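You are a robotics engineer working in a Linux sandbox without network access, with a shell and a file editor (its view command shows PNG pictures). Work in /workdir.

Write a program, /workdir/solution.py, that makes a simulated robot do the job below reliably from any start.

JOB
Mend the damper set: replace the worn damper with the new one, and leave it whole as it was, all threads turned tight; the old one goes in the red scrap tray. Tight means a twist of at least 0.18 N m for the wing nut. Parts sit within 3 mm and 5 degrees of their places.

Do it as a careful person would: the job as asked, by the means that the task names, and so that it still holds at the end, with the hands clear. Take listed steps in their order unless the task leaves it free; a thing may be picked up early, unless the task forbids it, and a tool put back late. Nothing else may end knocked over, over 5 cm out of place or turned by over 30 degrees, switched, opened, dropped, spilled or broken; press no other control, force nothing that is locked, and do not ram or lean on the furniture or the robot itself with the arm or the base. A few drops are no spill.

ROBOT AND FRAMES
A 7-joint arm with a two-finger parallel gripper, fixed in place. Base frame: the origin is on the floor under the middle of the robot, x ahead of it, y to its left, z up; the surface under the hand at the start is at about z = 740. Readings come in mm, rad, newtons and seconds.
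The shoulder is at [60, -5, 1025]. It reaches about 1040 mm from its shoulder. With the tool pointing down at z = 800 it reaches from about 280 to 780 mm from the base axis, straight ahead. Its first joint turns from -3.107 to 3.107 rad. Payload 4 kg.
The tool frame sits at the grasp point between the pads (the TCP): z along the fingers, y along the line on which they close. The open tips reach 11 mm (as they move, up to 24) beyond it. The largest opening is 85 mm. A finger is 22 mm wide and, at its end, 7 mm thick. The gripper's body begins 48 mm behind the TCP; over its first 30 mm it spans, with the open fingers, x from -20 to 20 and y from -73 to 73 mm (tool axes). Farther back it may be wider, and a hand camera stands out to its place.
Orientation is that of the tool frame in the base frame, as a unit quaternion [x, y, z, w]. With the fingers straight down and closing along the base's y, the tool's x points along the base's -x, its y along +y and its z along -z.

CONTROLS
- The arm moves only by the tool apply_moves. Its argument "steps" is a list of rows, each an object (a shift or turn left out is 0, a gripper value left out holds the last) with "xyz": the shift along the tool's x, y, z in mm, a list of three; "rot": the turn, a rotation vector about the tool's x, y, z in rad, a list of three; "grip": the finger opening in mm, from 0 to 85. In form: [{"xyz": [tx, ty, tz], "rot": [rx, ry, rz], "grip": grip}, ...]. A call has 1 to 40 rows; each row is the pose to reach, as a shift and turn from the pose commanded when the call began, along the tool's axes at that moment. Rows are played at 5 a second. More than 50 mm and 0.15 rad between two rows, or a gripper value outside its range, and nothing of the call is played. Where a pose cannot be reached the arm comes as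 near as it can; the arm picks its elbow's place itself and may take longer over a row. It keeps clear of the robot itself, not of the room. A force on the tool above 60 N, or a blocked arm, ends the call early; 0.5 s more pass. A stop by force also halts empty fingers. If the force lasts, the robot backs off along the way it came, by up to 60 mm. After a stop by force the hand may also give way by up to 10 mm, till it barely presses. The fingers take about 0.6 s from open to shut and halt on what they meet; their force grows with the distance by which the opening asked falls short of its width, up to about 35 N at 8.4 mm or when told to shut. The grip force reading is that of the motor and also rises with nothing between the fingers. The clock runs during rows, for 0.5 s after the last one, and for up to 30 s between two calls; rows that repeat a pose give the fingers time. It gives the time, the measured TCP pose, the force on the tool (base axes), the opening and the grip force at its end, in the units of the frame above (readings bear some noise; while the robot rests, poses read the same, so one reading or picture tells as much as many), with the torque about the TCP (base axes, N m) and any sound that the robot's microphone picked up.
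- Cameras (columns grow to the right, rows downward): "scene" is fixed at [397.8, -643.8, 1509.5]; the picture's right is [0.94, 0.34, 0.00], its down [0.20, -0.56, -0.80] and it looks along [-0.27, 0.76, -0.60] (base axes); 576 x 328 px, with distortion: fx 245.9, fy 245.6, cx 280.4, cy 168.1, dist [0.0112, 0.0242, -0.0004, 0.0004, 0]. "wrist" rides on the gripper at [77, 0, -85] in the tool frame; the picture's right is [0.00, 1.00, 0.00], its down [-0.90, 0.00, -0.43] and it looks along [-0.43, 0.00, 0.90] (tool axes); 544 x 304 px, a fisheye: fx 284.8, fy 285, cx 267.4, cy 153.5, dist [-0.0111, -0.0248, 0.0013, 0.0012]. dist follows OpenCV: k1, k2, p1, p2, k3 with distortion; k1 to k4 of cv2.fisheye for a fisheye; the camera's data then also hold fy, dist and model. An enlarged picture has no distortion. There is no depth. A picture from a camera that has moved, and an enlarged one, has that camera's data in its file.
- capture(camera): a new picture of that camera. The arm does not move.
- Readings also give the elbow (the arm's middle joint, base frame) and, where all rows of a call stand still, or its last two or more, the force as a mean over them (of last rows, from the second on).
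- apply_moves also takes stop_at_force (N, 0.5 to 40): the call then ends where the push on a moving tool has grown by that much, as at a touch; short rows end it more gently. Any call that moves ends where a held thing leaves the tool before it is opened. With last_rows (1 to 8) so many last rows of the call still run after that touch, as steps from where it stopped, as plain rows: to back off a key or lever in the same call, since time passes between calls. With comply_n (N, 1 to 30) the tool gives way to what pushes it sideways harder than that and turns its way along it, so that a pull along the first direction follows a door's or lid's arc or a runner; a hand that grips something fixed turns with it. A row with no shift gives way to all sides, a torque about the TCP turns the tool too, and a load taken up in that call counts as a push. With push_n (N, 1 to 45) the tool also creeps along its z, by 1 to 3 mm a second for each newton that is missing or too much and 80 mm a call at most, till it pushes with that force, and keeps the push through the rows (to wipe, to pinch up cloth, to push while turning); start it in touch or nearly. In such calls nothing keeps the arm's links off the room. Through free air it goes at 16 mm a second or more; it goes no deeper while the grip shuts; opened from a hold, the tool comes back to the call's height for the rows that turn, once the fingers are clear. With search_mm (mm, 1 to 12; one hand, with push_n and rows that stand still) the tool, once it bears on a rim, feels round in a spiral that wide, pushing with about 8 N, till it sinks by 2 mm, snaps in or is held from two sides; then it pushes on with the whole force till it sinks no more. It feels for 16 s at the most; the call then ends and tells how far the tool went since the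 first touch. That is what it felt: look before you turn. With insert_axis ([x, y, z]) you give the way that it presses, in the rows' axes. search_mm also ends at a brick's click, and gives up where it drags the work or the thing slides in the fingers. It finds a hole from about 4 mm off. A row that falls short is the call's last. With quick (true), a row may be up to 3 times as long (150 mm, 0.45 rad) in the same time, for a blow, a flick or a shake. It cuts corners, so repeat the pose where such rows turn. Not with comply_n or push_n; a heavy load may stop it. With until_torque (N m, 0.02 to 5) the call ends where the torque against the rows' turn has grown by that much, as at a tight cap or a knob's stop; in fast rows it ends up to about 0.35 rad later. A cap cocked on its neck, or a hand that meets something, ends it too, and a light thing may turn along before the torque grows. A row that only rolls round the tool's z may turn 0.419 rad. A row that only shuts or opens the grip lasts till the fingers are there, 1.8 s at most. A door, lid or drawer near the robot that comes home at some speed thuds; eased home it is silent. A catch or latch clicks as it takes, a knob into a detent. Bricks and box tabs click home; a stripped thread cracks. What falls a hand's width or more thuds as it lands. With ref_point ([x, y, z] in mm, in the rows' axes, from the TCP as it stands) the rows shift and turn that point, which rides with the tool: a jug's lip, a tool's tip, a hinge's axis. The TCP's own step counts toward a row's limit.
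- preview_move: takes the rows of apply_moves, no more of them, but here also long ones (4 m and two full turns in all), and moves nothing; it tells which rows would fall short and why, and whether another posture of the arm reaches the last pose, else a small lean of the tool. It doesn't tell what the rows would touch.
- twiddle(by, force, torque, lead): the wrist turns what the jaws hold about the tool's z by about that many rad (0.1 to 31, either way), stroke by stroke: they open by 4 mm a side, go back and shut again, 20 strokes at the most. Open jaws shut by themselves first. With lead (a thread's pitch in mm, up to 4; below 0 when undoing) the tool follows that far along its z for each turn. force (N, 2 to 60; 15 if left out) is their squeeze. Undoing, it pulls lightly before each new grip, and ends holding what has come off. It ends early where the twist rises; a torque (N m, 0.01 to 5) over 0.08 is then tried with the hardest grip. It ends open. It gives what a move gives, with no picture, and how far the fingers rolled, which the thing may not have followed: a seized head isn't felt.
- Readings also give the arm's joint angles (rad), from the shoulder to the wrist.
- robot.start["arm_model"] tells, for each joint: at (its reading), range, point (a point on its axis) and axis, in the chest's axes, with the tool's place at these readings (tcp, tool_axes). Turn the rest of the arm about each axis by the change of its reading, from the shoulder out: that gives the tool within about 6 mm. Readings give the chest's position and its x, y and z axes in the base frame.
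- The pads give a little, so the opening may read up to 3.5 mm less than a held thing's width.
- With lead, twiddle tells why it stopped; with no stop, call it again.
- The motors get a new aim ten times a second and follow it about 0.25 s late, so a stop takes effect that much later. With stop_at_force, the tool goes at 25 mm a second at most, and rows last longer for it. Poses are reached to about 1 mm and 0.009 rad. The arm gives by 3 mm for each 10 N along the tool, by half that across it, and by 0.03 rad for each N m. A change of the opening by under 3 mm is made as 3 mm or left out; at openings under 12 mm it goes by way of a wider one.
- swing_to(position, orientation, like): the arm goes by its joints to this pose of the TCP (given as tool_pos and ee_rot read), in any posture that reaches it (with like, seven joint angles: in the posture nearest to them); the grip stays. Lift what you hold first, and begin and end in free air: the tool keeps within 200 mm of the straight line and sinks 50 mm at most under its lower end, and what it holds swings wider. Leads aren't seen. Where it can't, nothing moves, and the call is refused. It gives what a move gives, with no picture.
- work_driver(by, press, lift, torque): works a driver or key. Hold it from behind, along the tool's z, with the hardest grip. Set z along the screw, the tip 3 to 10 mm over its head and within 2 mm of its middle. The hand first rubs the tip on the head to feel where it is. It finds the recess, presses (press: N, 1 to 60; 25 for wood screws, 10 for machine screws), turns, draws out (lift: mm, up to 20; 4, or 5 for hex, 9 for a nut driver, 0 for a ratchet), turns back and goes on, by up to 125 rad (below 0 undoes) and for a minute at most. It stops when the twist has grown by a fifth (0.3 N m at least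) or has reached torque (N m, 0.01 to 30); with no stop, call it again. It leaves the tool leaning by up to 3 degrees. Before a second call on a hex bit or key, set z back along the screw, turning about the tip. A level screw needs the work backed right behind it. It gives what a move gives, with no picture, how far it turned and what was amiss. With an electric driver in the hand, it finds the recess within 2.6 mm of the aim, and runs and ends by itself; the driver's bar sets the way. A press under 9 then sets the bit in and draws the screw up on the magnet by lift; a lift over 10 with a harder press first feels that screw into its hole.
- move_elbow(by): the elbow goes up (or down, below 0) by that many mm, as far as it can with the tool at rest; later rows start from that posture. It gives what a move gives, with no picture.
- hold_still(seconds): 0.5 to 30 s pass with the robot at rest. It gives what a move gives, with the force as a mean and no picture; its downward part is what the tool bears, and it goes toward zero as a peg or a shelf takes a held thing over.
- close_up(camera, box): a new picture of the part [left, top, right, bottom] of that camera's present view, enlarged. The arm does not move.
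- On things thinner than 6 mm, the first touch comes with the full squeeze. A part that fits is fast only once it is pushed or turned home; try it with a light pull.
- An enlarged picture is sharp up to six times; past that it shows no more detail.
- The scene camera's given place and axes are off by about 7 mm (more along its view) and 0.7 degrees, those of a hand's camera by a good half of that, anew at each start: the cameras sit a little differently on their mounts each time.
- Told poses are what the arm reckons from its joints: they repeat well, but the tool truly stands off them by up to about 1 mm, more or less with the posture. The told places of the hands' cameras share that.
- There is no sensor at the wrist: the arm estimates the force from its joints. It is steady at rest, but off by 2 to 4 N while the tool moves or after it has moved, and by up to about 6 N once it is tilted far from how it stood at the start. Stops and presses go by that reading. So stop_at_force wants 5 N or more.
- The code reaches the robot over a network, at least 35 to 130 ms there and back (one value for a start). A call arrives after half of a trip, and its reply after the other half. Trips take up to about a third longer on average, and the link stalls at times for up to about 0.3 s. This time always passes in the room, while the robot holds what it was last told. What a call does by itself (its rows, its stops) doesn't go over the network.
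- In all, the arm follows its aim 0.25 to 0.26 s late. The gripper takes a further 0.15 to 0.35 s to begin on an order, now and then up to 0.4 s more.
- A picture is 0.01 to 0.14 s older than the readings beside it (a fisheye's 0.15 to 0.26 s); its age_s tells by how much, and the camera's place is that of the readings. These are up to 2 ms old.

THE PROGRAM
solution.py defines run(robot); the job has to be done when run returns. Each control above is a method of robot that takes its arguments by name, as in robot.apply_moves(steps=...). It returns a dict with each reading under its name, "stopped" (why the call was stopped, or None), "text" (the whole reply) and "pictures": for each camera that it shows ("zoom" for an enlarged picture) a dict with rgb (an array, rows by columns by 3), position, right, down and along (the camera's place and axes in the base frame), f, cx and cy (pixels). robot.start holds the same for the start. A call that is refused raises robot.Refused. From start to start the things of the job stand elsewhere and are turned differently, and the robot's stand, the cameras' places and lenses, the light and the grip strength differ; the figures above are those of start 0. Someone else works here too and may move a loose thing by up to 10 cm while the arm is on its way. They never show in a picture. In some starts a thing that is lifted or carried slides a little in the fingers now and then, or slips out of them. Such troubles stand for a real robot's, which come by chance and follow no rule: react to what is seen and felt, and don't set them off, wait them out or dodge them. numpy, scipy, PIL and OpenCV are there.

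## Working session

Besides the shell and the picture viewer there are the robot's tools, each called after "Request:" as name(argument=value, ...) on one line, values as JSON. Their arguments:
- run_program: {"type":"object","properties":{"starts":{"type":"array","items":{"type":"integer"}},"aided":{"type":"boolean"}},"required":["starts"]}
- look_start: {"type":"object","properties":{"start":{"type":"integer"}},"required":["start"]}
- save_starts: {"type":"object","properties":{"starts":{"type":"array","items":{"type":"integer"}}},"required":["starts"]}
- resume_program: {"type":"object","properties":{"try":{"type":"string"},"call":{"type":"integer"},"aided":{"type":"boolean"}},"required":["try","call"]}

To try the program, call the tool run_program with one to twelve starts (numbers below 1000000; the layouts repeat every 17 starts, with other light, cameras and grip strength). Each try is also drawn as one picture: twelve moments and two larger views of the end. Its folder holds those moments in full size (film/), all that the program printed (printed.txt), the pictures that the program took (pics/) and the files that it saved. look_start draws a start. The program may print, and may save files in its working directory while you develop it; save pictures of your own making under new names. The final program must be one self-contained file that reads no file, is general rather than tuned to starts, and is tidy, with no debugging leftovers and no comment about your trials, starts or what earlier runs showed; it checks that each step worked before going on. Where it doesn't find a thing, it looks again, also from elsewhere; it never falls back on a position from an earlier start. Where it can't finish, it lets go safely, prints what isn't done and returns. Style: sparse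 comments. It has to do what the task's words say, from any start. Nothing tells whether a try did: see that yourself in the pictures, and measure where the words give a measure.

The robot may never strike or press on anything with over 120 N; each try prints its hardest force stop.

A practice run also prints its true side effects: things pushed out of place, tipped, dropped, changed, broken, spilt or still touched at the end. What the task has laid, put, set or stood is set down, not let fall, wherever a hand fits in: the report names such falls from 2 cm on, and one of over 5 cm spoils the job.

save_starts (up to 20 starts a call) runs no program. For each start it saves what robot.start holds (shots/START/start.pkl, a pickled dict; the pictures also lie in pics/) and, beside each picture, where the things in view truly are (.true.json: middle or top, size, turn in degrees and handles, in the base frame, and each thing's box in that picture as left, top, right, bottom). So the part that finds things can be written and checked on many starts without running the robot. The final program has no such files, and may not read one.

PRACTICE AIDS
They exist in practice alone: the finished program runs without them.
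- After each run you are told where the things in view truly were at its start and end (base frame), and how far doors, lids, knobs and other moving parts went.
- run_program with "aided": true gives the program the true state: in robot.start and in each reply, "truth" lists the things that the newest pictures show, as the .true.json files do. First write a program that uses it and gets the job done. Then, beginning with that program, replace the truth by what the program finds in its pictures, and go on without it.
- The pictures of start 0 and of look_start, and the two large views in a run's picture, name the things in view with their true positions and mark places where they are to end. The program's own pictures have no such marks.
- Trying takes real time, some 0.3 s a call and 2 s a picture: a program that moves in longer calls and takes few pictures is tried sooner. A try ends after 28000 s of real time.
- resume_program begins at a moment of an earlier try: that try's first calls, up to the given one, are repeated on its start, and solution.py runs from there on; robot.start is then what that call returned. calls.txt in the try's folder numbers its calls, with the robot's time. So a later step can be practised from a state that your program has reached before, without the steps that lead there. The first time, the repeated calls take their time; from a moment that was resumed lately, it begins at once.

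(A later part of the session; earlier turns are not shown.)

```bash
cd /workdir && cat src/f_arm.py src/g_parts.py
```

```text
# ---------------------------------------------------------------- the arm

TALL = 105.0  # the height over the table at which the hand travels


class Kinematics:
    """The arm as two links with a ball wrist and the elbow up."""

    def __init__(self, start):
        model = start["arm_model"]
        chest = vec(*start["chest position"]), np.array(start["chest axes"], float).T
        points = put(chest, np.array(model["point"]))
        self.shoulder = vec(*points[0][:2], points[1][2])
        self.upper, self.fore = norm(points[3] - points[1]), norm(points[5] - points[3])
        self.hand = norm(put(chest, vec(*model["tcp"])) - points[5])
        self.reach = self.upper + self.fore - 4.5
        self.limits = np.array(model["range"])[:, 1]
        self.axes = list(zip(points, np.array(model["axis"]) @ chest[1].T, model["at"]))
        self.tool = chain(chest, (vec(*model["tcp"]), np.array(model["tool_axes"], float).T))

    def forward(self, joints):
        pose = self.tool
        for (point, axis, at), q in zip(self.axes[::-1], joints[::-1]):
            R = turn(axis * (q - at))
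            pose = chain((point - R @ point, R), pose)
        return pose

    def wrist(self, pose):
        return pose[0] - self.hand * pose[1][:, 2]

    def stretch(self, pose):
        return norm(self.wrist(pose) - self.shoulder)

    def bearing(self, pose):
        return heading(pose[0] - self.shoulder)

    def twist(self, pose):
        """The hand's turn from where its camera faces away from the shoulder."""
        return wrap(heading(pose[1][:, 1]) + PI / 2 - self.bearing(pose))

    def posture(self, pose):
        way, a, b = self.wrist(pose) - self.shoulder, self.upper, self.fore
        d = np.clip(norm(way), a - b + 1, a + b - 1)
        lean = np.arctan2(norm(way[:2]), way[2]) - np.arccos((a * a + d * d - b * b) / (2 * a * d))
        bend = np.arccos((d * d - a * a - b * b) / (2 * a * b))
        M = (turn(heading(way) * EZ) @ turn((lean + bend) * EY)).T @ pose[1]
        return vec(heading(way), lean, 0, bend, -heading(M[:, 2]), np.arccos(M[2, 2]), heading(M[2]))

    def ease(self, pose):
        """The least margin, about in rad, to a joint's end or a singular posture; below 0 the pose will not do."""
        q, slack = self.posture(pose), self.reach - self.stretch(pose)
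        return min((self.limits - 0.08 - abs(q)).min(), q[1] - 0.1, q[5] - 0.2, 2.3 - abs(q[4]), slack / 100)


class Arm:
    def __init__(self, robot):
        self.robot = robot
        self.model = Kinematics(robot.start)
        self.mount, self.table = np.zeros(7), None
        self.held, self.load = None, np.zeros((0, 3))
        self.hills, self.barred = [], []
        self.read(robot.start)
        self.aim = self.pose

    def read(self, reply):
        self.pose = vec(*reply["tool_pos"]), Rotation.from_quat(reply["ee_rot"]).as_matrix()
        self.joints = vec(*reply["joint angles"])
        self.opening = reply["opening"]
        self.force, self.torque = vec(*reply["ft_force"]), vec(*reply["wrist_torque"])
        self.stopped = reply["stopped"]

    @property
    def lag(self):
        """How much higher the tool stands than it was told to."""
        return self.pose[0][2] - self.aim[0][2]

    def check_hold(self):
        if self.held and (self.opening < self.held - 4.5 or "left the" in (self.stopped or "")):
            self.held, self.load = None, self.load[:0]
            raise Trouble("a part slipped out of the fingers")

    def play(self, poses, **options):
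        """Goes through the poses. Returns False where a force, a torque or the arm's reach ended the way."""
        for first in range(0, len(poses), 40):
            back, part = inverse(self.aim), poses[first:first + 40]
            rows = [chain(back, pose) for pose in part]
            self.read(self.robot.apply_moves(steps=[{"xyz": p.tolist(), "rot": rotvec(R).tolist()} for p, R in rows],
                                             **options))
            short = norm(self.pose[0] - part[-1][0]) > 8 or norm(rotvec(self.pose[1] @ part[-1][1].T)) > 0.06
            self.aim = self.pose if self.stopped or short else part[-1]
            self.check_hold()
            if self.stopped or short:
                return False
        return True

    def line(self, goal, step=20.0, **options):
        return self.play(stepwise(self.aim, goal, step, 0.12), **options)

    def rise(self, by, step=15.0, **options):
        return self.line(self.lifted(self.aim, self.aim[0][2] + by) if by > 0 else raised(self.aim, by), step, **options)

    def lower(self, goal, step=2.0):
        """Goes down to the goal or to a touch, and returns how much of the way is left."""
        for _ in range(4):
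            if self.line(goal, step, stop_at_force=6) and self.lag < 1.5:
                return 0.0
            touch = self.aim = self.pose
            if touch[0][2] - goal[0][2] < 2:
                break
            self.rise(-2, 1.0)
            if self.lag > 1.2:
                self.line(touch)
                break
        return self.pose[0][2] - goal[0][2]

    def spin(self, angle, rise=0.0, step=0.4, **options):
        """Rolls the hand about its own axis; a positive angle is counter-clockwise from above."""
        n = min(int(abs(angle) / step) + 1, 40)
        rows = [{"xyz": [0, 0, -rise * k / n], "rot": [0, 0, -angle * k / n]} for k in range(1, n + 1)]
        start, goal = self.aim, chain(self.aim, (-rise * EZ, turn(-angle * EZ)))
        self.read(self.robot.apply_moves(steps=rows, **options))
        turned = angle / 2 + wrap(heading(self.pose[1][:, 0]) - heading(start[1][:, 0]) - angle / 2)
        whole = not self.stopped and abs(turned - angle) < 0.1
        self.aim = goal if whole else chain(start, (-rise * turned / angle * EZ, turn(-turned * EZ)))
        self.check_hold()
        return angle if whole else turned

    def arc(self, start, goal):
        """Poses on a way round the shoulder that keeps the last joint within its range."""
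        model = self.model
        ends = []
        for p, R in (start, goal):
            bearing, twist = model.bearing((p, R)), model.twist((p, R))
            lean = rotvec(turn(-(bearing + twist) * EZ) @ R @ pointing(0).T)
            ends.append(np.r_[bearing, twist, norm((p - model.shoulder)[:2]), p[2], lean])
        change = ends[1] - ends[0]
        length = norm(vec(change[0] * max(ends[0][2], ends[1][2]), change[2], change[3]))
        n = int(max(length / (25 if self.held else 35), (abs(change[0] + change[1]) + norm(change[4:])) / 0.135)) + 1
        poses = []
        for k in range(1, n):
            bearing, twist, radius, z, *lean = ends[0] + change * k / n
            p = vec(*model.shoulder[:2], z) + radius * vec(np.cos(bearing), np.sin(bearing), 0)
            poses.append((p, turn((bearing + twist) * EZ) @ turn(lean) @ pointing(0)))
        return [start] + poses + [goal]

    def can_follow(self, way):
        """Whether the joints get through the poses without a stop or a jump."""
        jump = abs(np.diff([self.model.posture(pose) for pose in way], axis=0)).max()
        return jump < PI and all(self.model.ease(pose) > -0.08 for pose in way[3:-1])

    def shortfall(self, pose, floor):
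        """How far the hand and its load lie under the height that is safe for travel."""
        points = put(pose, np.vstack([hand_points(round(self.opening)), self.load]))
        safe = np.interp(norm((points - pose[0])[:, :2]), [65, 100], [floor, max(floor, TALL)])
        for frame, half, height in self.hills:
            over = (abs(put(inverse(frame), points)[:, :2]) < half).all(1)
            safe[over] = np.maximum(safe[over], height)
        return (TABLE + safe - points[:, 2]).max()

    def lifted(self, pose, z):
        """The pose raised to z, and drawn in as far as the arm's reach and its wrist demand."""
        model, (p, R) = self.model, raised(pose, max(z - pose[0][2], 0))
        inward = unit((model.shoulder - model.wrist(pose)) * [1, 1, 0])
        for drawn in range(0, 300, 2):
            pose = p + drawn * inward, R
            if model.stretch(pose) < model.reach and model.posture(pose)[5] < model.limits[5] - 0.08:
                break
        return pose

    def go(self, goal, floor=TALL):
        """Moves through free air: straight up, across at a safe height, and straight down."""
        way = self.arc(self.aim, goal)
        lacks = [self.shortfall(pose, floor) for pose in way]
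        height = max((pose[0][2] + lack for pose, lack in zip(way, lacks) if lack > 0), default=0)
        way = [self.lifted(pose, height) for pose in way]
        if way[0][0][2] > self.aim[0][2] + 1 and not self.line(way[0]):
            raise Trouble("the way up is barred")
        self.raise_elbow()
        smooth = self.joints[5] > 0.1 and self.can_follow(way)
        if not (smooth and self.play([pose for a, b in zip(way, way[1:]) for pose in stepwise(a, b, 45, 0.145)])):
            if smooth and self.stopped:
                raise Trouble("the hand met something on its way")
            self.swing(goal)
        self.raise_elbow()
        if self.joints[5] < 0:
            self.swing(goal)
        for _ in range(3):
            if norm(self.aim[0] - goal[0]) < 0.1 or self.line(goal):
                return self.settle(goal, 1.2, 1)
            if self.stopped:
                break
            self.raise_elbow()
        self.barred.append(goal)
        raise Trouble("the way down is barred")

    def swing(self, goal):
        """Goes by the joints, in short hops, to a pose well over the goal."""
        for floor in (200, 260, 320):
            start, end = (self.lifted(pose, pose[0][2] + self.shortfall(pose, floor)) for pose in (self.aim, goal))
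            self.line(start)
            target = self.model.posture(end)
            hops = np.linspace(self.joints, target, int(abs(target - self.joints).max() / 0.7) + 2)[1:]
            if all(self.shortfall(self.model.forward(joints), 170) < 0 for joints in hops[:-1]):
                break
        for joints in hops:
            p, R = self.model.forward(joints)
            with suppress(self.robot.Refused):  # the next hop may do instead
                self.read(self.robot.swing_to(position=p.tolist(), like=joints.tolist(),
                                              orientation=Rotation.from_matrix(R).as_quat().tolist()))
                self.aim = self.pose
                self.check_hold()
                if norm(self.pose[0] - p) > 10:
                    raise Trouble("the hand met something on its way")
        if norm(self.pose[0] - p) > 10 or norm(rotvec(self.pose[1] @ R.T)) > 0.1:
            raise Trouble("the arm finds no way")
        self.line(end)

    def settle(self, goal, tolerance=0.3, tries=4):
        """Works off what the arm's friction leaves of the way to the goal."""
        for _ in range(tries):
            if max(norm(self.pose[0] - goal[0]), 100 * norm(rotvec(self.pose[1] @ goal[1].T))) < tolerance:
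                break
            self.aim = self.pose
            self.line(goal)
        self.aim = goal

    def raise_elbow(self):
        if abs(self.joints[2]) > 0.55:
            with suppress(self.robot.Refused):
                self.read(self.robot.move_elbow(by=300))
                self.check_hold()

    def grip(self, opening):
        self.held, self.load = None, self.load[:0]
        self.read(self.robot.apply_moves(steps=[{"grip": float(opening)}]))
        return self.opening

    def rest(self):
        self.read(self.robot.hold_still(seconds=0.5))
        self.check_hold()

    def snap(self, points=None):
        """A picture from the hand: whole, or enlarged round the given points."""
        self.rest()
        if points is None:
            picture = self.lens = self.robot.capture(camera="wrist")["pictures"]["wrist"]
        else:
            whole = Shot(self.lens, self.pose[0], self.opening, self.mount, self.table)
            whole.tool = self.pose
            uv = np.clip(whole.project(points), 0, whole.size - 1)
            half = np.clip(np.ptp(uv, axis=0).max() / 2, 45, 150)
            middle = np.clip((uv.min(0) + uv.max(0)) / 2, half, whole.size - half)
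            box = [int(v) for v in np.r_[middle - half, middle + half]]
            picture = self.robot.close_up(camera="wrist", box=box)["pictures"]["zoom"]
        return Shot(picture, self.pose[0], self.opening, self.mount, self.table)

    def view(self, target, distance, yaw, tilt=0.0):
        """Points the hand camera at the target from about that side, as the arm's reach allows."""
        across = unit(np.cross(target - self.model.shoulder, EZ))
        for swerve in (0, 0.5, -0.5, 1, -1, 2, -2):
            for lean in (0, 0.2, -0.2, 0.4, -0.4):
                R = turn(lean * across) @ pointing(yaw + swerve, tilt)
                pose = target - R @ (CAMERA_PLACE + distance * CAMERA_AXES[:, 2]), R
                while self.shortfall(pose, 70) > 0:
                    pose = chain(pose, (-10 * CAMERA_AXES[:, 2], np.eye(3)))
                if self.model.ease(pose) > 0.1:
                    return self.go(pose, 70)
        raise Trouble("a place cannot be looked at")


# ---------------------------------------------------------------- the loose parts

PLAY = 12.0  # how much wider than a part the fingers open
NUT_GRIP = 26.0
ASKEW = lattice([-6, 0, 6], [-0.14, 0, 0.14], [-0.22, -0.11, 0, 0.11, 0.22])


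def pinch_grasp(pose, point, axis, width, approach, depth, askew=(0, 0, 0), floor=TABLE):
    """The tool pose, clear of the floor, that pinches a part; askew is a shift, a lean and a turn of the fingers."""
    R = pose[1] @ np.array([np.cross(axis, approach), axis, approach]).T @ turn(vec(askew[1], 0, askew[2]))
    grasp = put(pose, point) + R @ vec(askew[0], 0, depth - tip_reach(width)), R
    hand = np.vstack([hand_points(round(width)), hand_points(round(width + PLAY))])
    return raised(grasp, max(0, floor + 1.4 - put(grasp, hand[hand[:, 2] > 0])[:, 2].min()))


def end_grasp(pose, angle, flip=-1, depth=9):
    """Takes a damper by its ends; at angle 0 from over its head, below 0 from the wire's side."""
    return pinch_grasp(pose, np.zeros(3), flip * EX, 54, vec(0, -np.sin(angle), -np.cos(angle)), depth)


def nut_grasp(pose, flip=0.0):
    """Takes a nut by its hub, with the pads along its wings."""
    return pose[0] + NUT_GRIP * EZ, pointing(heading(pose[1][:, 0]) + flip)


def wing_grasp(pose, side):
    """Takes a nut that lies on its wing tips across them, leaning so that it can be stood up."""
    return pinch_grasp(pose, 13.4 * EZ, EX, 31.6, unit(vec(0, -side, -0.1)), 5)


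def rail_grasp(pose, side=1):
    """Takes the rail off its middle, so that the camera has one of the holes in view."""
    return put(pose, vec(0, 38 * side, 26)), pointing(heading(side * pose[1][:, 1]))


def rolling_grasp(pose, roll):
    """Takes a rail that lies rolled over, leaning toward its top."""
    R = turn((0.3 * np.sign(roll) - roll) * EY)
    return pinch_grasp(pose, vec(0, -38, 8), R[:, 0], 17, -R[:, 2], 5)


class Part:
    """A loose part. Each kind lists its pinches as (cost, point, closing axis, width), the ways up in which it can be
    laid down as (cost, axes), and its stages: the ways up in which it then lies, from the last one back, each with the
    grasp that follows."""

    angles, depths, leans, overlap, caution = np.arange(-1.12, 1.13, 0.07), (9, 5), (0,), 1.5, 0.0
    near, clearance, length, courses, headings, stages = vec(-190, 0, 0), 50, 0, (0,), 32, ()
    slimmest = np.inf  # fingers that stay this far apart hold the part, though not as was meant

    def __init__(self):
        self.first = None  # where it was first seen
        self.pose = None   # where it was last seen or left
        self.grip = None   # its pose in the tool's frame while it is held
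        self.spot = None   # the free place chosen for it
        self.shunned = []  # places where it could not be turned over
        self.astray = False

    @property
    def upright(self):
        return self.pose[1][2, 2] > 0.99

    def bite(self, grasp, point, axis, width):
        """How much more of the pads than it needs a pinch has on the part; below 0 it will not hold."""
        x, _, z = put(chain(inverse(grasp), self.pose), point + np.outer([width / 2, -width / 2], axis)).T
        return tip_reach(width) - z.max() - self.overlap if grasp[1][2, 2] < -0.42 and abs(x.mean()) < 9.5 else -1.0

    def lets_in(self, grasp, opening):
        """Whether the open fingers come down round the part without touching it."""
        points = put(chain(inverse(grasp), self.pose), self.shape.points)
        return all(fingers(round(opening)).gap(points - dz * grasp[1][2]).min() > 0.5 for dz in (0, 8, 16))

    def grasps(self, askews):
        """The ways to pinch the part as it lies, as (cost, grasp, width); it is cheap to bring it nearer to its use."""
        up, lowest = self.pose[1][2], put(self.pose, self.shape.points)[:, 2].min()
        floor = lowest if lowest > TABLE + 2.5 else TABLE
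        for cost, point, axis, width in self.pinches:
            down = unit(axis * (axis @ up) - up)
            for angle, flip, depth in lattice(self.angles, [1, -1], self.depths) if abs(axis @ up) < 0.7 else ():
                for askew in askews:
                    grasp = pinch_grasp(self.pose, point, flip * axis, width, turn(angle * axis) @ down, depth, askew, floor)
                    bite = self.bite(grasp, point, axis, width)
                    if bite > 0:
                        grip = chain(inverse(grasp), self.pose)
                        effort = grasp[1][2, 2] - 0.05 * bite + self.caution * max(2 - bite, 0) + norm(askew * [0.04, 2, 2])
                        yield cost + effort + self.ways_up(grip, width, 3)[0][0], grasp, width

    def ways_up(self, grip, width, drop, anyhow=True):
        """The rests that the hand allows, the best first, as (cost, axes, how high the part hangs when the hand is down)."""
        as_held = pointing(0) @ grip[1]
        rests = self.rests + [(8, turn((PI / 2 - heading(as_held[:, 1])) * EZ) @ as_held)]
        ups = np.array([axes[2] for _, axes in rests]).T
        local = np.vstack([hand_points(round(width)), hand_points(round(width) + 8)])
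        hand = put(inverse(grip), local) @ ups - 0.045 * (tip_reach(width) - local[:, 2:])
        hangs = ((self.shape.corners @ ups).min(0) - hand.min(0)).clip(0)
        costs = [cost for cost, _ in rests] + 0.2 * hangs + grip[1][2] @ ups
        return [(costs[i], rests[i][1], hangs[i]) for i in np.argsort(costs) if (hangs[i] < drop if i < len(self.rests) else anyhow)]

    def ways_round(self, spot):
        return [(spot[0], turn(2 * PI * k / self.headings * EZ) @ spot[1]) for k in range(self.headings)]

    def rested(self, pose):
        """The pose, and those on the table that the part may have fallen into from there."""
        place, yaws = vec(*put(pose, self.shape.middle)[:2], TABLE), heading(pose[1][:, 0]) + np.arange(16) * PI / 8
        return [pose] + [resting(self.shape, turn(yaw * EZ) @ axes, place) for axes, _ in self.stages for yaw in yaws]

    def orient(self, pose, shots):
        return pose


class Damper(Part):
    name, shape, width, opening = "worn damper", DAMPER, 54.0, 66.0
    pinches = [(0, np.zeros(3), EX, 54.0), *((1.5, vec(x, 0, -3.1), EZ, 28.0) for x in (-12, 0, 12)),
               *((1.5, vec(x, 0, 2), EY, 11.4) for x in (-17, 17))]
    rests = [(cost, lying(pitch)) for cost, pitch in ((0, 0), (0, 0.71), (0, PI), (0.3, 0.35), (0.5, 2.8), (0.5, 3.5), (0.8, 3.65))]


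class NewDamper(Damper):
    """It has to lie with its wire on top before it can be taken from over its head."""

    name, near, clearance = "new damper", vec(-230, -100, 0), 90
    rests = [(cost, lying(pitch)) for cost, pitch in ((0, PI), (0.2, 2.8), (0.4, 2.5), (0.5, 3.5), (0.8, 3.65), (3, 0.71), (5, 0))]
    stages = (lying(PI), partial(end_grasp, angle=-0.55)), (lying(0.71), partial(end_grasp, angle=PI, flip=1))

    def ready_grasps(self):
        grasps = (end_grasp(self.pose, angle, -1, depth) for angle, depth in lattice(np.arange(-0.5, -0.75, -0.05), self.depths))
        return [grasp for grasp in grasps if self.bite(grasp, *self.pinches[0][1:]) > 0]


class Nut(Part):
    name, shape, width, opening = "wing nut", NUT, 14.0, 44.0
    leans, overlap, caution, slimmest = (0, -0.17, 0.17, -0.34, 0.34), -0.5, 1.0, 8.0
    pinches = [(0, 13.4 * EZ, EX, 31.6), (0.3, 5 * EZ, EY, 14.0), (6, 9 * EZ, EZ, 17.9),
               *((1, vec(x, 0, 13.4), EY, 3.1) for x in (-19, 19))]
    rests = [(0, np.eye(3)), *((3 * tilt, turn(tilt * vec(np.cos(a), np.sin(a), 0)))
                               for tilt, a in lattice([0.25, 0.5], np.arange(8) * PI / 4)),
             *((4, turn(tilt * EX)) for tilt in (-2.12, 2.12)),
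             *((5.5, turn(tilt * EX) @ turn(roll * EZ)) for tilt, roll in lattice([-PI / 2, PI / 2], [-0.34, 0.34]))]
    stages = (np.eye(3), nut_grasp), *((turn(2.12 * side * EX), partial(wing_grasp, side=side)) for side in (1, -1))

    def ready_grasps(self):
        return [nut_grasp(self.pose, flip) for flip in (0, PI) if self.upright]


class Rail(Part):
    """It is rolled a face at a time, by a grasp that leans one way and is laid down leaning the other."""

    name, shape, width, opening, side = "rail", RAIL, 18.0, 40.0, 1
    angles, depths, leans, overlap, length, headings = np.arange(-0.45, 0.5, 0.15), (5, -1), (0, -0.3, 0.3), -4.5, 240, 2
    pinches = [(abs(abs(y) - 38) / 50, vec(0, y, 8), axis, width)
               for y in (-70, -38, 0, 38, 70) for axis, width in ((EX, 17.8), (EZ, 16.0))]
    rests = [(1.5 * roll + (roll > 0.7) + (roll > 2.2), turn(way * roll * EY))
             for roll, way in lattice([0, 0.3, 0.4, 0.5, 0.6, PI / 2, 1.8, 1.9, 2.0, 2.08, 2.16, PI], [-1, 1])]
    courses = 0, 0.5, -0.5, 1, -1, PI / 2
    stages = (np.eye(3), rail_grasp), *((turn(lies * EY), partial(rolling_grasp, roll=roll))
                                        for lies, roll in ((PI / 2, PI / 2), (-PI / 2, -PI / 2), (PI, PI), (0.55, PI / 2)))

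    def ready_grasps(self):
        return [rail_grasp(self.pose, side) for side in (self.side, -self.side) if self.upright]

    def orient(self, pose, shots):
        """Its edges look the same upside down and end for end; the felt and its last pose tell which it is."""
        points = np.vstack([lattice([-5, 0, 5], np.arange(-80, 81, 8), [0]), lattice([-8, 8], np.arange(-80, 81, 8), [1.5])])

        def felt(guess):
            seen = [(shot, put(guess, points[~RAIL.hides(put(inverse(guess), shot.eye), points)])) for shot in shots]
            return sum((shot.colour("felt", spots[shot.sees(spots)]) - 0.3).sum() for shot, spots in seen)

        pose = max(pose, swivel(pose, 10.05 * EZ, PI * EY), key=felt)
        return swivel(pose, 0 * EZ, PI * EZ) if pose[1][:, 1] @ self.pose[1][:, 1] < 0 else pose
```

```bash
cd /workdir && cat src/h_bench.py src/i_hands.py
```

```text
# ---------------------------------------------------------------- the bench

RASH = 50.0  # the burden of a pose in which the hand may well meet something
PLAN = np.arange(-600, 300, 5), np.arange(-650, 600, 5)


class Bench:
    """Knows where the set and the loose parts are, and where there is room."""

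    def __init__(self, robot):
        self.arm = Arm(robot)
        self.slots, self.rail_on = tuple(range(len(SLOTS))), True
        self.nuts, self.rail, self.new, self.worn = [Nut(), Nut()], Rail(), NewDamper(), Damper()
        self.parts = *self.nuts, self.rail, self.new, self.worn
        self.holding, self.tray = None, None
        self.reserved, self.trodden = np.zeros((0, 3)), KDTree(np.zeros((1, 2)))

    @property
    def model(self):
        return set_shape(self.slots, self.rail_on), self.frame

    @property
    def bulk(self):
        return bulk_shape(self.rail_on, tuple(nut.pose is None for nut in self.nuts)), self.frame

    def others(self, part):
        """The other loose parts whose places are known."""
        return [(other.shape, other.pose) for other in self.parts
                if other.pose and not other.astray and other not in (part, self.holding)]

    def note(self, part, pose):
        """Keeps where a part lies, and every place where one has lain."""
        part.first, part.pose, part.astray = part.first or pose, pose, False
        self.trodden = KDTree(np.vstack([self.trodden.data, put(pose, part.shape.body[:200])[:, :2]]))

    def set_frame(self, frame):
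        """The bench's frame is the set's, with x turned away from the robot."""
        self.frame = frame
        away = (frame[0] - self.arm.model.shoulder) @ frame[1][:, 0] > 0
        self.ahead = heading(frame[1][:, 0]) + (0 if away else PI)
        self.bench = level(*frame[0][:2], self.ahead)
        behind = put(self.bench, 500 * EX), self.bench[1]  # where the leaflet stands
        self.arm.hills = [(frame, (125, 155), 148), (behind, (300, 290), 290)]

    def view(self, target, distance, side=0.0, tilt=0.42):
        """Points the camera at the target, with empty fingers opened out of its sight."""
        arm = self.arm
        if not self.holding and arm.opening < 80:
            arm.rise(max(arm.shortfall(arm.aim, 70), 0))
            arm.grip(85)
        arm.view(target, distance, self.ahead + side, tilt)

    def look_round(self, point, half, distance, more=()):
        """Enlarged pictures of a place from its two sides, and from more if asked."""
        facing = heading(self.arm.pose[1][:, 0]) - self.ahead
        first, last = sorted((PI / 2, -PI / 2), key=lambda side: abs(wrap(side - facing)))
        shots = []
        for side in (first, *more, last):
            self.view(point, distance, side, 0.05)
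            shots.append(self.arm.snap(square(point, half)))
        return shots

    def search(self, look, least, last, first=()):
        """Yields likely places of a thing on the table: round its last pose, then all over the bench."""
        places = [(last[0], 130), (last[0], 250)] if last else []
        spots = (*first, (-20, -210), (-230, -200), (-230, 50), (-20, 230), (-230, 280), (-230, -450), (130, 0))
        for place, half in places + [(put(self.bench, vec(x, y, 0)), 200) for x, y in dict.fromkeys(spots)]:
            place = vec(*place[:2], TABLE)
            for side, tilt in ((0, 0.42), (-PI / 2, 0.05), (PI / 2, 0.05)):  # glare may spoil a view
                self.view(place, 130 + half, side, tilt)
                shot = self.arm.snap(square(place, half) if half < 140 else None)
                yield from (pose for score, pose in scan(shot, look, place, 1.3 * half, 3)
                            if score > least and put(inverse(self.bench), pose[0])[0] < 145)

    def hints(self, shot):
        _, tray = scan(shot, TRAY_LOOK, np.zeros(2), 900)[0]
        places = [(score + 0.2 * (150 < norm(pose[0] - tray[0]) < 420), pose)
                  for score, pose in scan(shot, SET_LOOK, np.zeros(2), 800, 3) if norm(pose[0][:2]) > 400]
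        return [pose for score, pose in sorted(places, key=lambda place: -place[0]) if score > 0.55]

    def first_shots(self):
        arm, pictures = self.arm, self.arm.robot.start["pictures"]
        wrist = arm.snap()
        arm.table, spot = wrist.table, arm.pose[0]
        yield Shot(pictures["scene"])
        yield wrist
        for twist in (0, 1.2, -1.2, 2.2, -2.2):
            arm.go((vec(*spot[:2], TABLE + 380), pointing(heading(spot) + twist, 0.8 if twist else 0.5)))
            yield arm.snap()

    def find_set(self):
        for shot in self.first_shots():
            for hint in self.hints(shot):
                if self.spot_set(hint):
                    return
        raise Trouble("the damper set is nowhere to be seen")

    def spot_set(self, hint):
        self.set_frame(hint)
        self.view(put(self.bench, -30 * EX), 440)
        whole = self.arm.snap()
        self.arm.table = whole.table = whole.table_colour()
        _, place = scan(whole, SET_LOOK, hint[0], 200)[0]
        guess = level(*place[0][:2], heading(place[1][:, 0]))
        shots = [self.arm.snap(square(guess[0] + 40 * EZ, 160))]
        spread = vec(15, 15, 4, 0.01, 0.01, 0.1)
        guess, _ = fit(shots, set_shape((), self.rail_on, False), guess, spread, (16, 12, 8, 5, 3))
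        frame, score = max((fit(shots, self.model[0], (guess[0], turn(flip * EZ) @ guess[1]), spread / 3, (3, 2, 1.5, 1))
                            for flip in (0, PI)), key=lambda result: result[1])
        if score > 0.35:
            self.set_frame(level(*frame[0][:2], heading(frame[1][:, 0])))
        return score > 0.35

    def calibrate(self):
        """Measures the set and the hand camera's mount together, from all sides."""
        shots = []
        for pose in ((270, 0, 0.1), (240, -PI / 2, 0.7), (260, -PI / 2, -0.15), (240, PI / 2, -0.1), (240, PI / 2, 0.6)):
            self.view(put(self.frame, 70 * EZ), *pose)
            shots.append(self.arm.snap(put(self.frame, lattice([-105, 105], [-130, 130], [70]))))
        frame, spread = self.frame, (8, 8, 0.6, 0.002, 0.002, 0.03)
        for _ in range(2):
            frame = level(*frame[0][:2], heading(frame[1][:, 0]))
            frame = place_camera(shots, set_shape(self.slots, self.rail_on, False), frame, spread)
            frame, score = fit(shots, self.model[0], frame, spread, (3, 2, 1.5, 1, 0.7, 0.5), calibrate=True)
        if score < 0.45:
            raise Trouble("the set cannot be measured")
        self.set_frame(frame)
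        return shots

    def find_tray(self):
        for place in self.search(TRAY_LOOK, 0.6, None, [(-20, 230)]):
            self.view(place[0], 330)
            shot = self.arm.snap()
            score, pose = scan(shot, TRAY_LOOK, place[0], 40)[0]
            if score > 0.7:
                self.tray = level(*pose[0][:2], heading(pose[1][:, 0]))
                return shot
        raise Trouble("the scrap tray is nowhere to be seen")

    def survey(self):
        """Pictures of the whole bench, always from the same places."""
        shots = []
        for x, y, z, *pose in ((0, 60, 40, 290, PI / 2, 0.3), (0, 0, 40, 290, 0, 0.1), (0, -60, 40, 290, -PI / 2, 0.3),
                               (-20, -190, 0, 330), (-190, -380, 0, 440), (-190, -60, 0, 440), (-190, 250, 0, 440),
                               (-20, 190, 0, 330)):
            self.view(put(self.bench, vec(x, y, z)), *pose)
            shots.append(self.arm.snap())
        return shots

    def draw_plan(self, shots):
        """Maps where the table is bare, and where its front edge runs."""
        local = lattice(*PLAN, [0])
        free = bare(shots, put(self.bench, local))
        self.plan = np.pad(free.reshape(len(PLAN[0]), -1), 1)
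        self.front = np.percentile(local[free & (local[:, 0] < 0) & (abs(local[:, 1]) < 200), 0], 3)

    def bare_on_plan(self, points):
        cells = (put(inverse(self.bench), points)[:, :2] - [PLAN[0][0], PLAN[1][0]]) / 5 + 1.5
        return self.plan[tuple(np.int32(cells.clip(0, np.array(self.plan.shape) - 1)).T)]

    def clear(self, shots, points):
        """Which points have nothing unknown under them, by these shots or, where they do not show it, by the plan."""
        feet, planned = points * [1, 1, 0] + TABLE * EZ, self.bare_on_plan(points)
        shaded = planned | (self.bulk[0].gap(put(inverse(self.frame), feet)) < 28)
        seen = np.any([shot.sees(feet, 6) for shot in shots], 0)
        return bare(shots, points, shaded) | planned & ~seen | (self.trodden.query(points[:, :2])[0] < 8)

    def burden(self, part, pose, opening, shots=()):
        """0 for an easy pose, more where the arm is cramped or things may be near, infinite where there is no room."""
        ease, wrist = self.arm.model.ease(pose), put(inverse(self.bench), self.arm.model.wrist(pose))
        local = hand_points(round(opening))
        points, margin = put(pose, local), 0.8 + 0.045 * (tip_reach(opening) - local[:, 2])
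        height = points[:, 2] - TABLE
        if ease < 0.03 or (height < margin - 1).any() or abs(wrist[1] + 100) > 570 or wrist[0] > 160:
            return np.inf
        if any(norm((p - pose[0]) * [1, 1, 0.4]) < 15 and norm(rotvec(R @ pose[1].T)) < 0.3 for p, R in self.arm.barred):
            return np.inf
        if (self.bulk[0].gap(put(inverse(self.frame), points)) < margin).any():
            return np.inf
        trays = [(TRAY, self.tray)] * bool(self.tray)
        graze = max(((margin + 6 * (shape is not TRAY) - shape.gap(put(inverse(frame), points))).max()
                     for shape, frame in self.others(part) + trays), default=0)
        if graze > 5.5:
            return np.inf
        unknown = (height < 110) & (put(inverse(self.bench), points)[:, 0] > self.front)
        for shape, frame in [self.bulk] + trays:
            unknown &= shape.gap(put(inverse(frame), points) * [1, 1, 0] + EZ) > 8
        unknown[unknown] = ~self.clear(shots, points[unknown])
        rash = graze > 0 or (height[unknown] < 58).any()
        return RASH * rash + max(graze, 0) + unknown.sum() / 30 + 3 * max(0.35 - ease, 0)

    def next_burden(self, part, stage, spot):
        """The burden of taking a part again that has come to lie like this."""
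        axes, grasp = stage
        return min(self.burden(part, raised(grasp(resting(part.shape, spot[1] @ axes, spot[0])), 2), part.opening), 3)

    def spot_burden(self, part, spot):
        stages = part.stages[:1] if part.upright else part.stages
        burdens = [np.array([self.next_burden(part, stage, way) for way in part.ways_round(spot)]) for stage in stages]
        return sum((row + 0.15 * np.roll(row, len(row) // 2)).min() + 0.3 * row.mean() for row in burdens)

    def free_spot(self, part):
        """The pose of a bare place in front of the set, at an easy reach. A part needs more room to be turned over."""
        xs, ys = np.arange(-430, -40, 10), np.arange(-600, 510, 10)
        local = lattice(xs, ys, [0])
        cells = put(self.bench, local)
        radius = norm((cells - self.arm.model.shoulder)[:, :2])
        awkward = norm(local - part.near) / 4 + abs(radius - radius.clip(420, 590)) + 1e3 * (abs(local[:, 1] + 90) > 420)
        awkward += 3 * (self.front + 140 - local[:, 0]).clip(0)  # what falls near the edge ends on the floor
        awkward += sum(20 * (60 - norm(cells - place)).clip(0) for place in part.shunned)
        clearance, courses = (part.clearance, (0,)) if part.upright else (90, part.courses)
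        taken = np.vstack([self.reserved] + [put(pose, shape.body[:100]) for shape, pose in self.others(part)])
        untaken = norm(cells[:, None, :2] - taken[:, :2]).min(1, initial=99) > 10
        for _ in range(4):
            free = np.uint8(self.bare_on_plan(cells) & untaken).reshape(len(xs), -1)
            room, options = 10 * cv2.distanceTransform(np.pad(free, 1), cv2.DIST_L2, 5)[1:-1, 1:-1], []
            for R in (turn(course * EZ) for course in courses):
                along = np.outer(np.linspace(-0.05, 0.05, 13) * part.length, R[:2, 1])
                ends, middle = (np.min([ndimage.shift(room, k * step, order=0) for step in along], 0).ravel() for k in (1, 0.4))
                cost = awkward + 5 * (part.clearance - ends).clip(0) + 5 * (clearance - middle).clip(0, clearance - part.clearance)
                shortlist = [i for i in np.argsort(cost) if not (local[i] % 30).any() and ends[i] > 15][:30 // len(courses)]
                spots = [(cost[i], (cells[i], R @ self.bench[1])) for i in shortlist]
                options += [(price + 200 * self.spot_burden(part, spot), spot) for price, spot in spots]
            _, spot = cheapest(options)
            if spot and self.looks_bare(part, spot):
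                return spot
            self.draw_plan(self.survey())
            untaken &= not spot or norm(cells - spot[0]) > 20
        raise Trouble(f"there is no free place for the {part.name}")

    def looks_bare(self, part, spot):
        """Whether nothing but the part itself shows round a spot."""
        self.view(spot[0], 330)
        shot, half = self.arm.snap(), 40 + part.length / 2
        patch = put(spot, lattice(np.arange(-40, 41, 8), np.arange(-half, half + 1, 8), [0]))
        patch = patch[self.bare_on_plan(patch) | (put(inverse(self.bench), patch)[:, 0] > self.front)]
        back = inverse(chain(self.arm.pose, part.grip) if part.grip else part.pose)
        patch = patch[~part.shape.hides(put(back, shot.eye), put(back, patch), 3 if part.grip else 12) & shot.sees(patch)]
        return bare([shot], patch, self.bare_on_plan(patch)).sum() >= 0.97 * len(patch)


# ---------------------------------------------------------------- taking and laying down

class Handling(Bench):
    """Finds the loose parts, picks them up, turns them over and lays them down."""

    def inspect(self, part, pose, more=()):
        radius = part.shape.radius
        return self.look_round(put(pose, part.shape.middle), 25 + 0.9 * radius, 165 + radius, more)

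    def glance(self, part):
        shots = self.inspect(part, part.pose)
        pose, score = best_fit(shots, part.shape, [part.pose], (3, 3, 1, 0.02, 0.02, 0.1), 5, [self.model])
        return (pose, shots) if score > 0.55 else None

    def spy_felts(self, part):
        """Finds the new damper on the table by its white felts."""
        for place in self.search(FELT_LOOK, 0.5, part.pose):
            shots = self.look_round(place[0], 62, 230)
            score, felts, shot = max(((*scan(shot, FELT_LOOK, place[0], 25)[0], shot) for shot in shots), key=lambda seen: seen[0])
            if score > 0.35:
                pose, score = best_fit(shots, DAMPER, damper_guesses(shot, felts), (4, 4, 3, 0.15, 0.15, 0.15), 5, [self.bulk])
                if score > 0.45:
                    self.view(felts[0], 260)
                    return pose, shots + [self.arm.snap()]
        return None

    def locate(self, part):
        """Finds a part that may lie anywhere and any way up, by what has changed since the bench was first seen."""
        gone = [(other.shape, other.first) for other in self.parts if other.first]
        shots, last = self.survey(), put(part.pose or self.frame, part.shape.middle)
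        views = [(new, changes(old, new, gone, self.others(part))) for old, new in zip(self.before, shots)]
        blocker = set_shape(self.slots, self.rail_on, False), self.frame
        sense = partial(presence, views, blocker)
        with suppress(Trouble):
            self.find_tray()
        for centre in (*lumps(part.shape, sense, self.bench, last), last):
            guesses, merit = likely_poses(part.shape, sense, centre)
            if merit > 0.3:
                close = self.inspect(part, guesses[0], [0])
                pose, score = any_fit(close, part.shape, part.rested(guesses[0]) + guesses[1:], [blocker, *self.others(part)])
                if score > 0.53:
                    return pose, close + shots
        return None

    def find(self, part):
        """Looks for a part where it was left and all over the bench. Returns pictures of its surroundings."""
        ways = [self.spy_felts if part is self.new else self.glance, self.locate]
        for way in ways[::-1] if part.astray else ways:
            found = way(part)
            if found:
                self.note(part, part.orient(*found))
                return found[1]
        raise Trouble(f"the {part.name} is nowhere to be seen")

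    def reach_for(self, part, grasp, opening):
        """Takes a last look at the part from just over it, then brings the open fingers round it."""
        arm = self.arm
        arm.grip(opening)
        arm.go(arm.lifted(grasp, grasp[0][2] + 25))
        shot = arm.snap(put(part.pose, part.shape.corners))
        others = [(set_shape(self.slots, False), self.frame)] if part.shape is DAMPER else []
        pose, score = fit([shot], part.shape, part.pose, (2, 2, 0.3, 0.01, 0.01, 0.06), (4, 2.5, 1.5, 1, 0.6), others)
        if score < 0.35:
            raise Trouble(f"the {part.name} is not where it was")
        shift = turn(rotvec(pose[1] @ part.pose[1].T) * EZ)
        grasp = (grasp[0] - part.pose[0]) @ shift.T + vec(*pose[0][:2], part.pose[0][2]), shift @ grasp[1]
        part.pose = pose
        arm.line((vec(*grasp[0][:2], arm.aim[0][2]), grasp[1]))
        if arm.lower(grasp, 4.0) > 2:
            arm.barred.append(grasp)
            raise Trouble(f"the fingers do not get round the {part.name}")
        arm.settle(grasp, 0.4, 2)
        if part.shape is NUT and pose[1][2, 2] < 0.9:  # a low wing is caught only with the fingertips right down
            arm.lower(raised(grasp, -5), 1.0)

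    def close_on(self, part, width):
        arm = self.arm
        arm.grip(0)
        arm.rest()
        if not np.clip(width - 3.6, 0.8, part.slimmest) < arm.opening < 1.06 * width + 2:
            arm.barred.append(arm.aim)
            arm.grip(width + PLAY)
            raise Trouble(f"the fingers miss the {part.name}")
        return arm.opening

    def hold(self, part, width):
        self.holding, self.arm.held, part.astray = part, width, False
        self.set_grip(part, chain(inverse(self.arm.pose), part.pose))

    def set_grip(self, part, grip):
        part.grip, self.arm.load = grip, put(grip, part.shape.corners)

    def take(self, part, grasp, width=None):
        part.astray = True
        self.reach_for(part, grasp, width + PLAY if width else part.opening)
        self.hold(part, self.close_on(part, width or part.width))

    def best_grasp(self, part, askews, shots):
        best = np.inf, None
        for cost, grasp, width in sorted(part.grasps(askews), key=lambda option: option[0]):
            if cost < best[0] and part.lets_in(grasp, width + PLAY):
                cost += self.burden(part, grasp, width + PLAY, shots) + 0.03 * abs(self.arm.model.twist(grasp))
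                best = cheapest([best, (cost, (grasp, width))])
        return best

    def best_shove(self, part, shots):
        """The way for the shut fingers that pushes a part toward more room, as (cost, (start, end))."""
        points, middle, options = put(part.pose, part.shape.points), put(part.pose, part.shape.middle), []
        across, angles = unit(np.cross(middle - self.arm.model.shoulder, EZ)), np.arange(12) * PI / 6
        axes = [(lean, turn(lean * across) @ pointing(yaw)) for lean, yaw in lattice([0, 0.25, -0.25], angles)]

        def tool(tip, R, opening=0):
            return tip - tip_reach(opening) * R[:, 2], R

        for angle, length in lattice(angles, [20, 45]):
            way = turn(angle * EZ)[:, 0]
            cramp = np.mean([min(self.burden(part, tool(middle + length * way, R, part.opening), part.opening, shots), 20)
                             for _, R in axes])
            for depth in (5, 9, 13) if cramp < 19 else ():
                top = points[points[:, 2] > points[:, 2].max() - depth]
                tip = vec(*top.mean(0)[:2], top[:, 2].min()) + (((top - top.mean(0)) @ way).min() - 15) * way
                for lean, R in axes:
                    ends = tool(tip, R), tool(tip + (length + 8) * way, R)
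                    options.append((cramp + max(self.burden(part, end, 0, shots) for end in ends) + abs(lean) + 20 / depth, ends))
        return cheapest(options)

    def shove(self, part, start, end):
        arm, part.astray = self.arm, True
        arm.grip(0)
        arm.go(arm.lifted(start, start[0][2] + 25))
        arm.line(raised(start, 15))
        if arm.lower(start, 3.0) > 3 or not arm.line(end, 3.0, stop_at_force=9):
            arm.barred.append(start)
        arm.rise(30)

    def pick_up(self, part, shots):
        """Takes a part however it lies. In a tight place the grasp may be askew, or the part is first pushed clear."""
        for shoves in range(4):
            cost, way = self.best_grasp(part, lattice([0], part.leans, [0]), shots)
            if cost > RASH - 5:
                cost, way = cheapest([(cost, way), self.best_grasp(part, ASKEW, shots)])
            misses = sum(norm(p - part.pose[0]) < 50 for p, _ in self.arm.barred)
            push = self.best_shove(part, shots) if cost > RASH - 5 and shoves < 3 else (np.inf, None)
            if push[0] >= cost + 10 * misses:
                break
            self.shove(part, *push[1])
            shots = self.find(part)
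        if not way:
            raise Trouble(f"there is no room to take the {part.name}")
        self.take(part, *way)
        self.arm.rise(35)

    def look_in_hand(self, part, shot=None):
        """Measures how the part lies in the fingers, where it may have slid or turned; False if it cannot be seen."""
        arm = self.arm
        shots = [(shot or arm.snap(put(arm.pose, arm.load))).from_tool()]
        grip, score = fit(shots, part.shape, part.grip, (0.6, 0.6, 0.4, 0.015, 0.015, 0.015), (2, 1.2, 0.8, 0.5, 0.5))
        if score < 0.7:
            pivot = vec(0, 0, tip_reach(arm.opening) - 8)
            moves = np.vstack([lattice([-5, 0, 5], [0], [0, 5], [0], [-0.36, -0.18, -0.06, 0, 0.06, 0.18, 0.36], [0]),
                               np.outer([-0.45, -0.3, -0.15, 0.15, 0.3, 0.45], np.eye(6)[5])])
            slides = [chain(swivel((move[:3], np.eye(3)), pivot, move[3:]), part.grip) for move in moves]
            slid, better = best_fit(shots, part.shape, slides, (4, 1.2, 4, 0.07, 0.15, 0.07), 4)
            if better > score + 0.05:
                grip, score = slid, better
        if score > 0.35:
            self.set_grip(part, grip)
        return score > 0.35

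    def way_to_lay(self, part, spot, tray_shots=()):
        """The pose in which to lay the held part: the best way up that there is room for, and easy to take again."""
        arm = self.arm
        for _, axes, hang in part.ways_up(part.grip, arm.held, 8, anyhow=not tray_shots):
            stages, options = [stage for stage in part.stages if stage[0][2] @ axes[2] > 0.78][:1], []
            for place, R in part.ways_round(spot):
                pose = raised(resting(part.shape, R @ axes, place), hang)
                tool = chain(pose, inverse(part.grip))
                cost = self.burden(part, raised(tool, 2), arm.held + PLAY, tray_shots)
                cost += sum(self.next_burden(part, stage, (place, R)) for stage in stages)
                cost += cost < RASH and not arm.can_follow(arm.arc(arm.aim, raised(tool, 50)))
                options.append((cost + 0.03 * abs(arm.model.twist(tool) - arm.model.twist(arm.aim)), pose))
            cost, pose = cheapest(options)
            if cost < RASH:
                return pose
        raise Trouble(f"the {part.name} cannot be laid down as it is held")

    def lay(self, part, spot, tray_shots=()):
        """Sets the held part down on a spot, by touch, and lets go."""
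        arm = self.arm
        self.look_in_hand(part)
        pose = self.way_to_lay(part, spot, tray_shots)
        arm.go(raised(chain(pose, inverse(part.grip)), 26), 30 if norm(arm.pose[0] - spot[0]) < 100 else TALL)
        self.look_in_hand(part)
        goal = chain(pose, inverse(part.grip))
        arm.line(raised(goal, 24))
        if arm.lower(raised(goal, -6), 1.5) > 13:
            arm.barred.append(goal)
            raise Trouble(f"something is in the way of the {part.name}")
        arm.rest()
        arm.aim = raised(arm.pose, 0.3)
        self.let_go(part, arm.held + PLAY)
        self.note(part, pose)
        arm.line(chain(arm.aim, (-14 * EZ, np.eye(3))), 5.0)
        arm.rise(20)

    def let_go(self, part, opening):
        """Opens the fingers; where the part then is has yet to be seen."""
        part.pose, part.grip, part.astray, self.holding = chain(self.arm.pose, part.grip), None, True, None
        self.arm.grip(opening)

    def put_down(self, part):
        spot, part.spot = part.spot, None
        spot = spot or self.free_spot(part)
        self.lay(part, spot)
        part.spot = spot

    def lay_ready(self, part):
        """Turns a part over, a regrasp at a time, till it lies right for its use. Returns the grasp for that."""
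        for turns in range(7):
            shots = self.find(part)
            for grasp in part.ready_grasps():
                if self.burden(part, grasp, part.opening, shots) < (0.8 if turns < 3 else 3):
                    return grasp
            if turns == 4:
                part.shunned.append(part.spot[0])
            if not part.spot or norm((part.spot[0] - put(part.pose, part.shape.middle))[:2]) > 50 or turns > 3:
                part.spot = self.free_spot(part)
            self.pick_up(part, shots)
            self.put_down(part)
        raise Trouble(f"the {part.name} does not come to lie right")

    def fetch(self, part):
        self.take(part, self.lay_ready(part))
        part.spot = None
        self.arm.rise(30)

    def park(self, part):
        self.fetch(part)
        self.put_down(part)

    def free_hand(self):
        part = self.holding
        if part and self.arm.held:
            self.put_down(part)
        elif part:
            self.let_go(part, 15)

    def attempt(self, step, *args, tries=7):
        """Does a step, and begins it again with an empty hand where something went amiss."""
        for _ in range(tries):
            try:
                self.free_hand()
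                return step(*args)
            except (Trouble, self.arm.robot.Refused) as trouble:
                last = Trouble(trouble)
        raise last

    def withdraw(self):
        """Sets down whatever is still held, and takes the hand up out of the way."""
        arm = self.arm
        with suppress(Trouble):
            self.attempt(lambda: None, tries=2)
        with suppress(Trouble, arm.robot.Refused):
            if self.holding:
                arm.lower((arm.aim[0] * [1, 1, 0] + TABLE * EZ, arm.aim[1]), 4.0)
                self.let_go(self.holding, arm.opening + PLAY)
            arm.rise(max(arm.shortfall(arm.aim, 200), 0))
```

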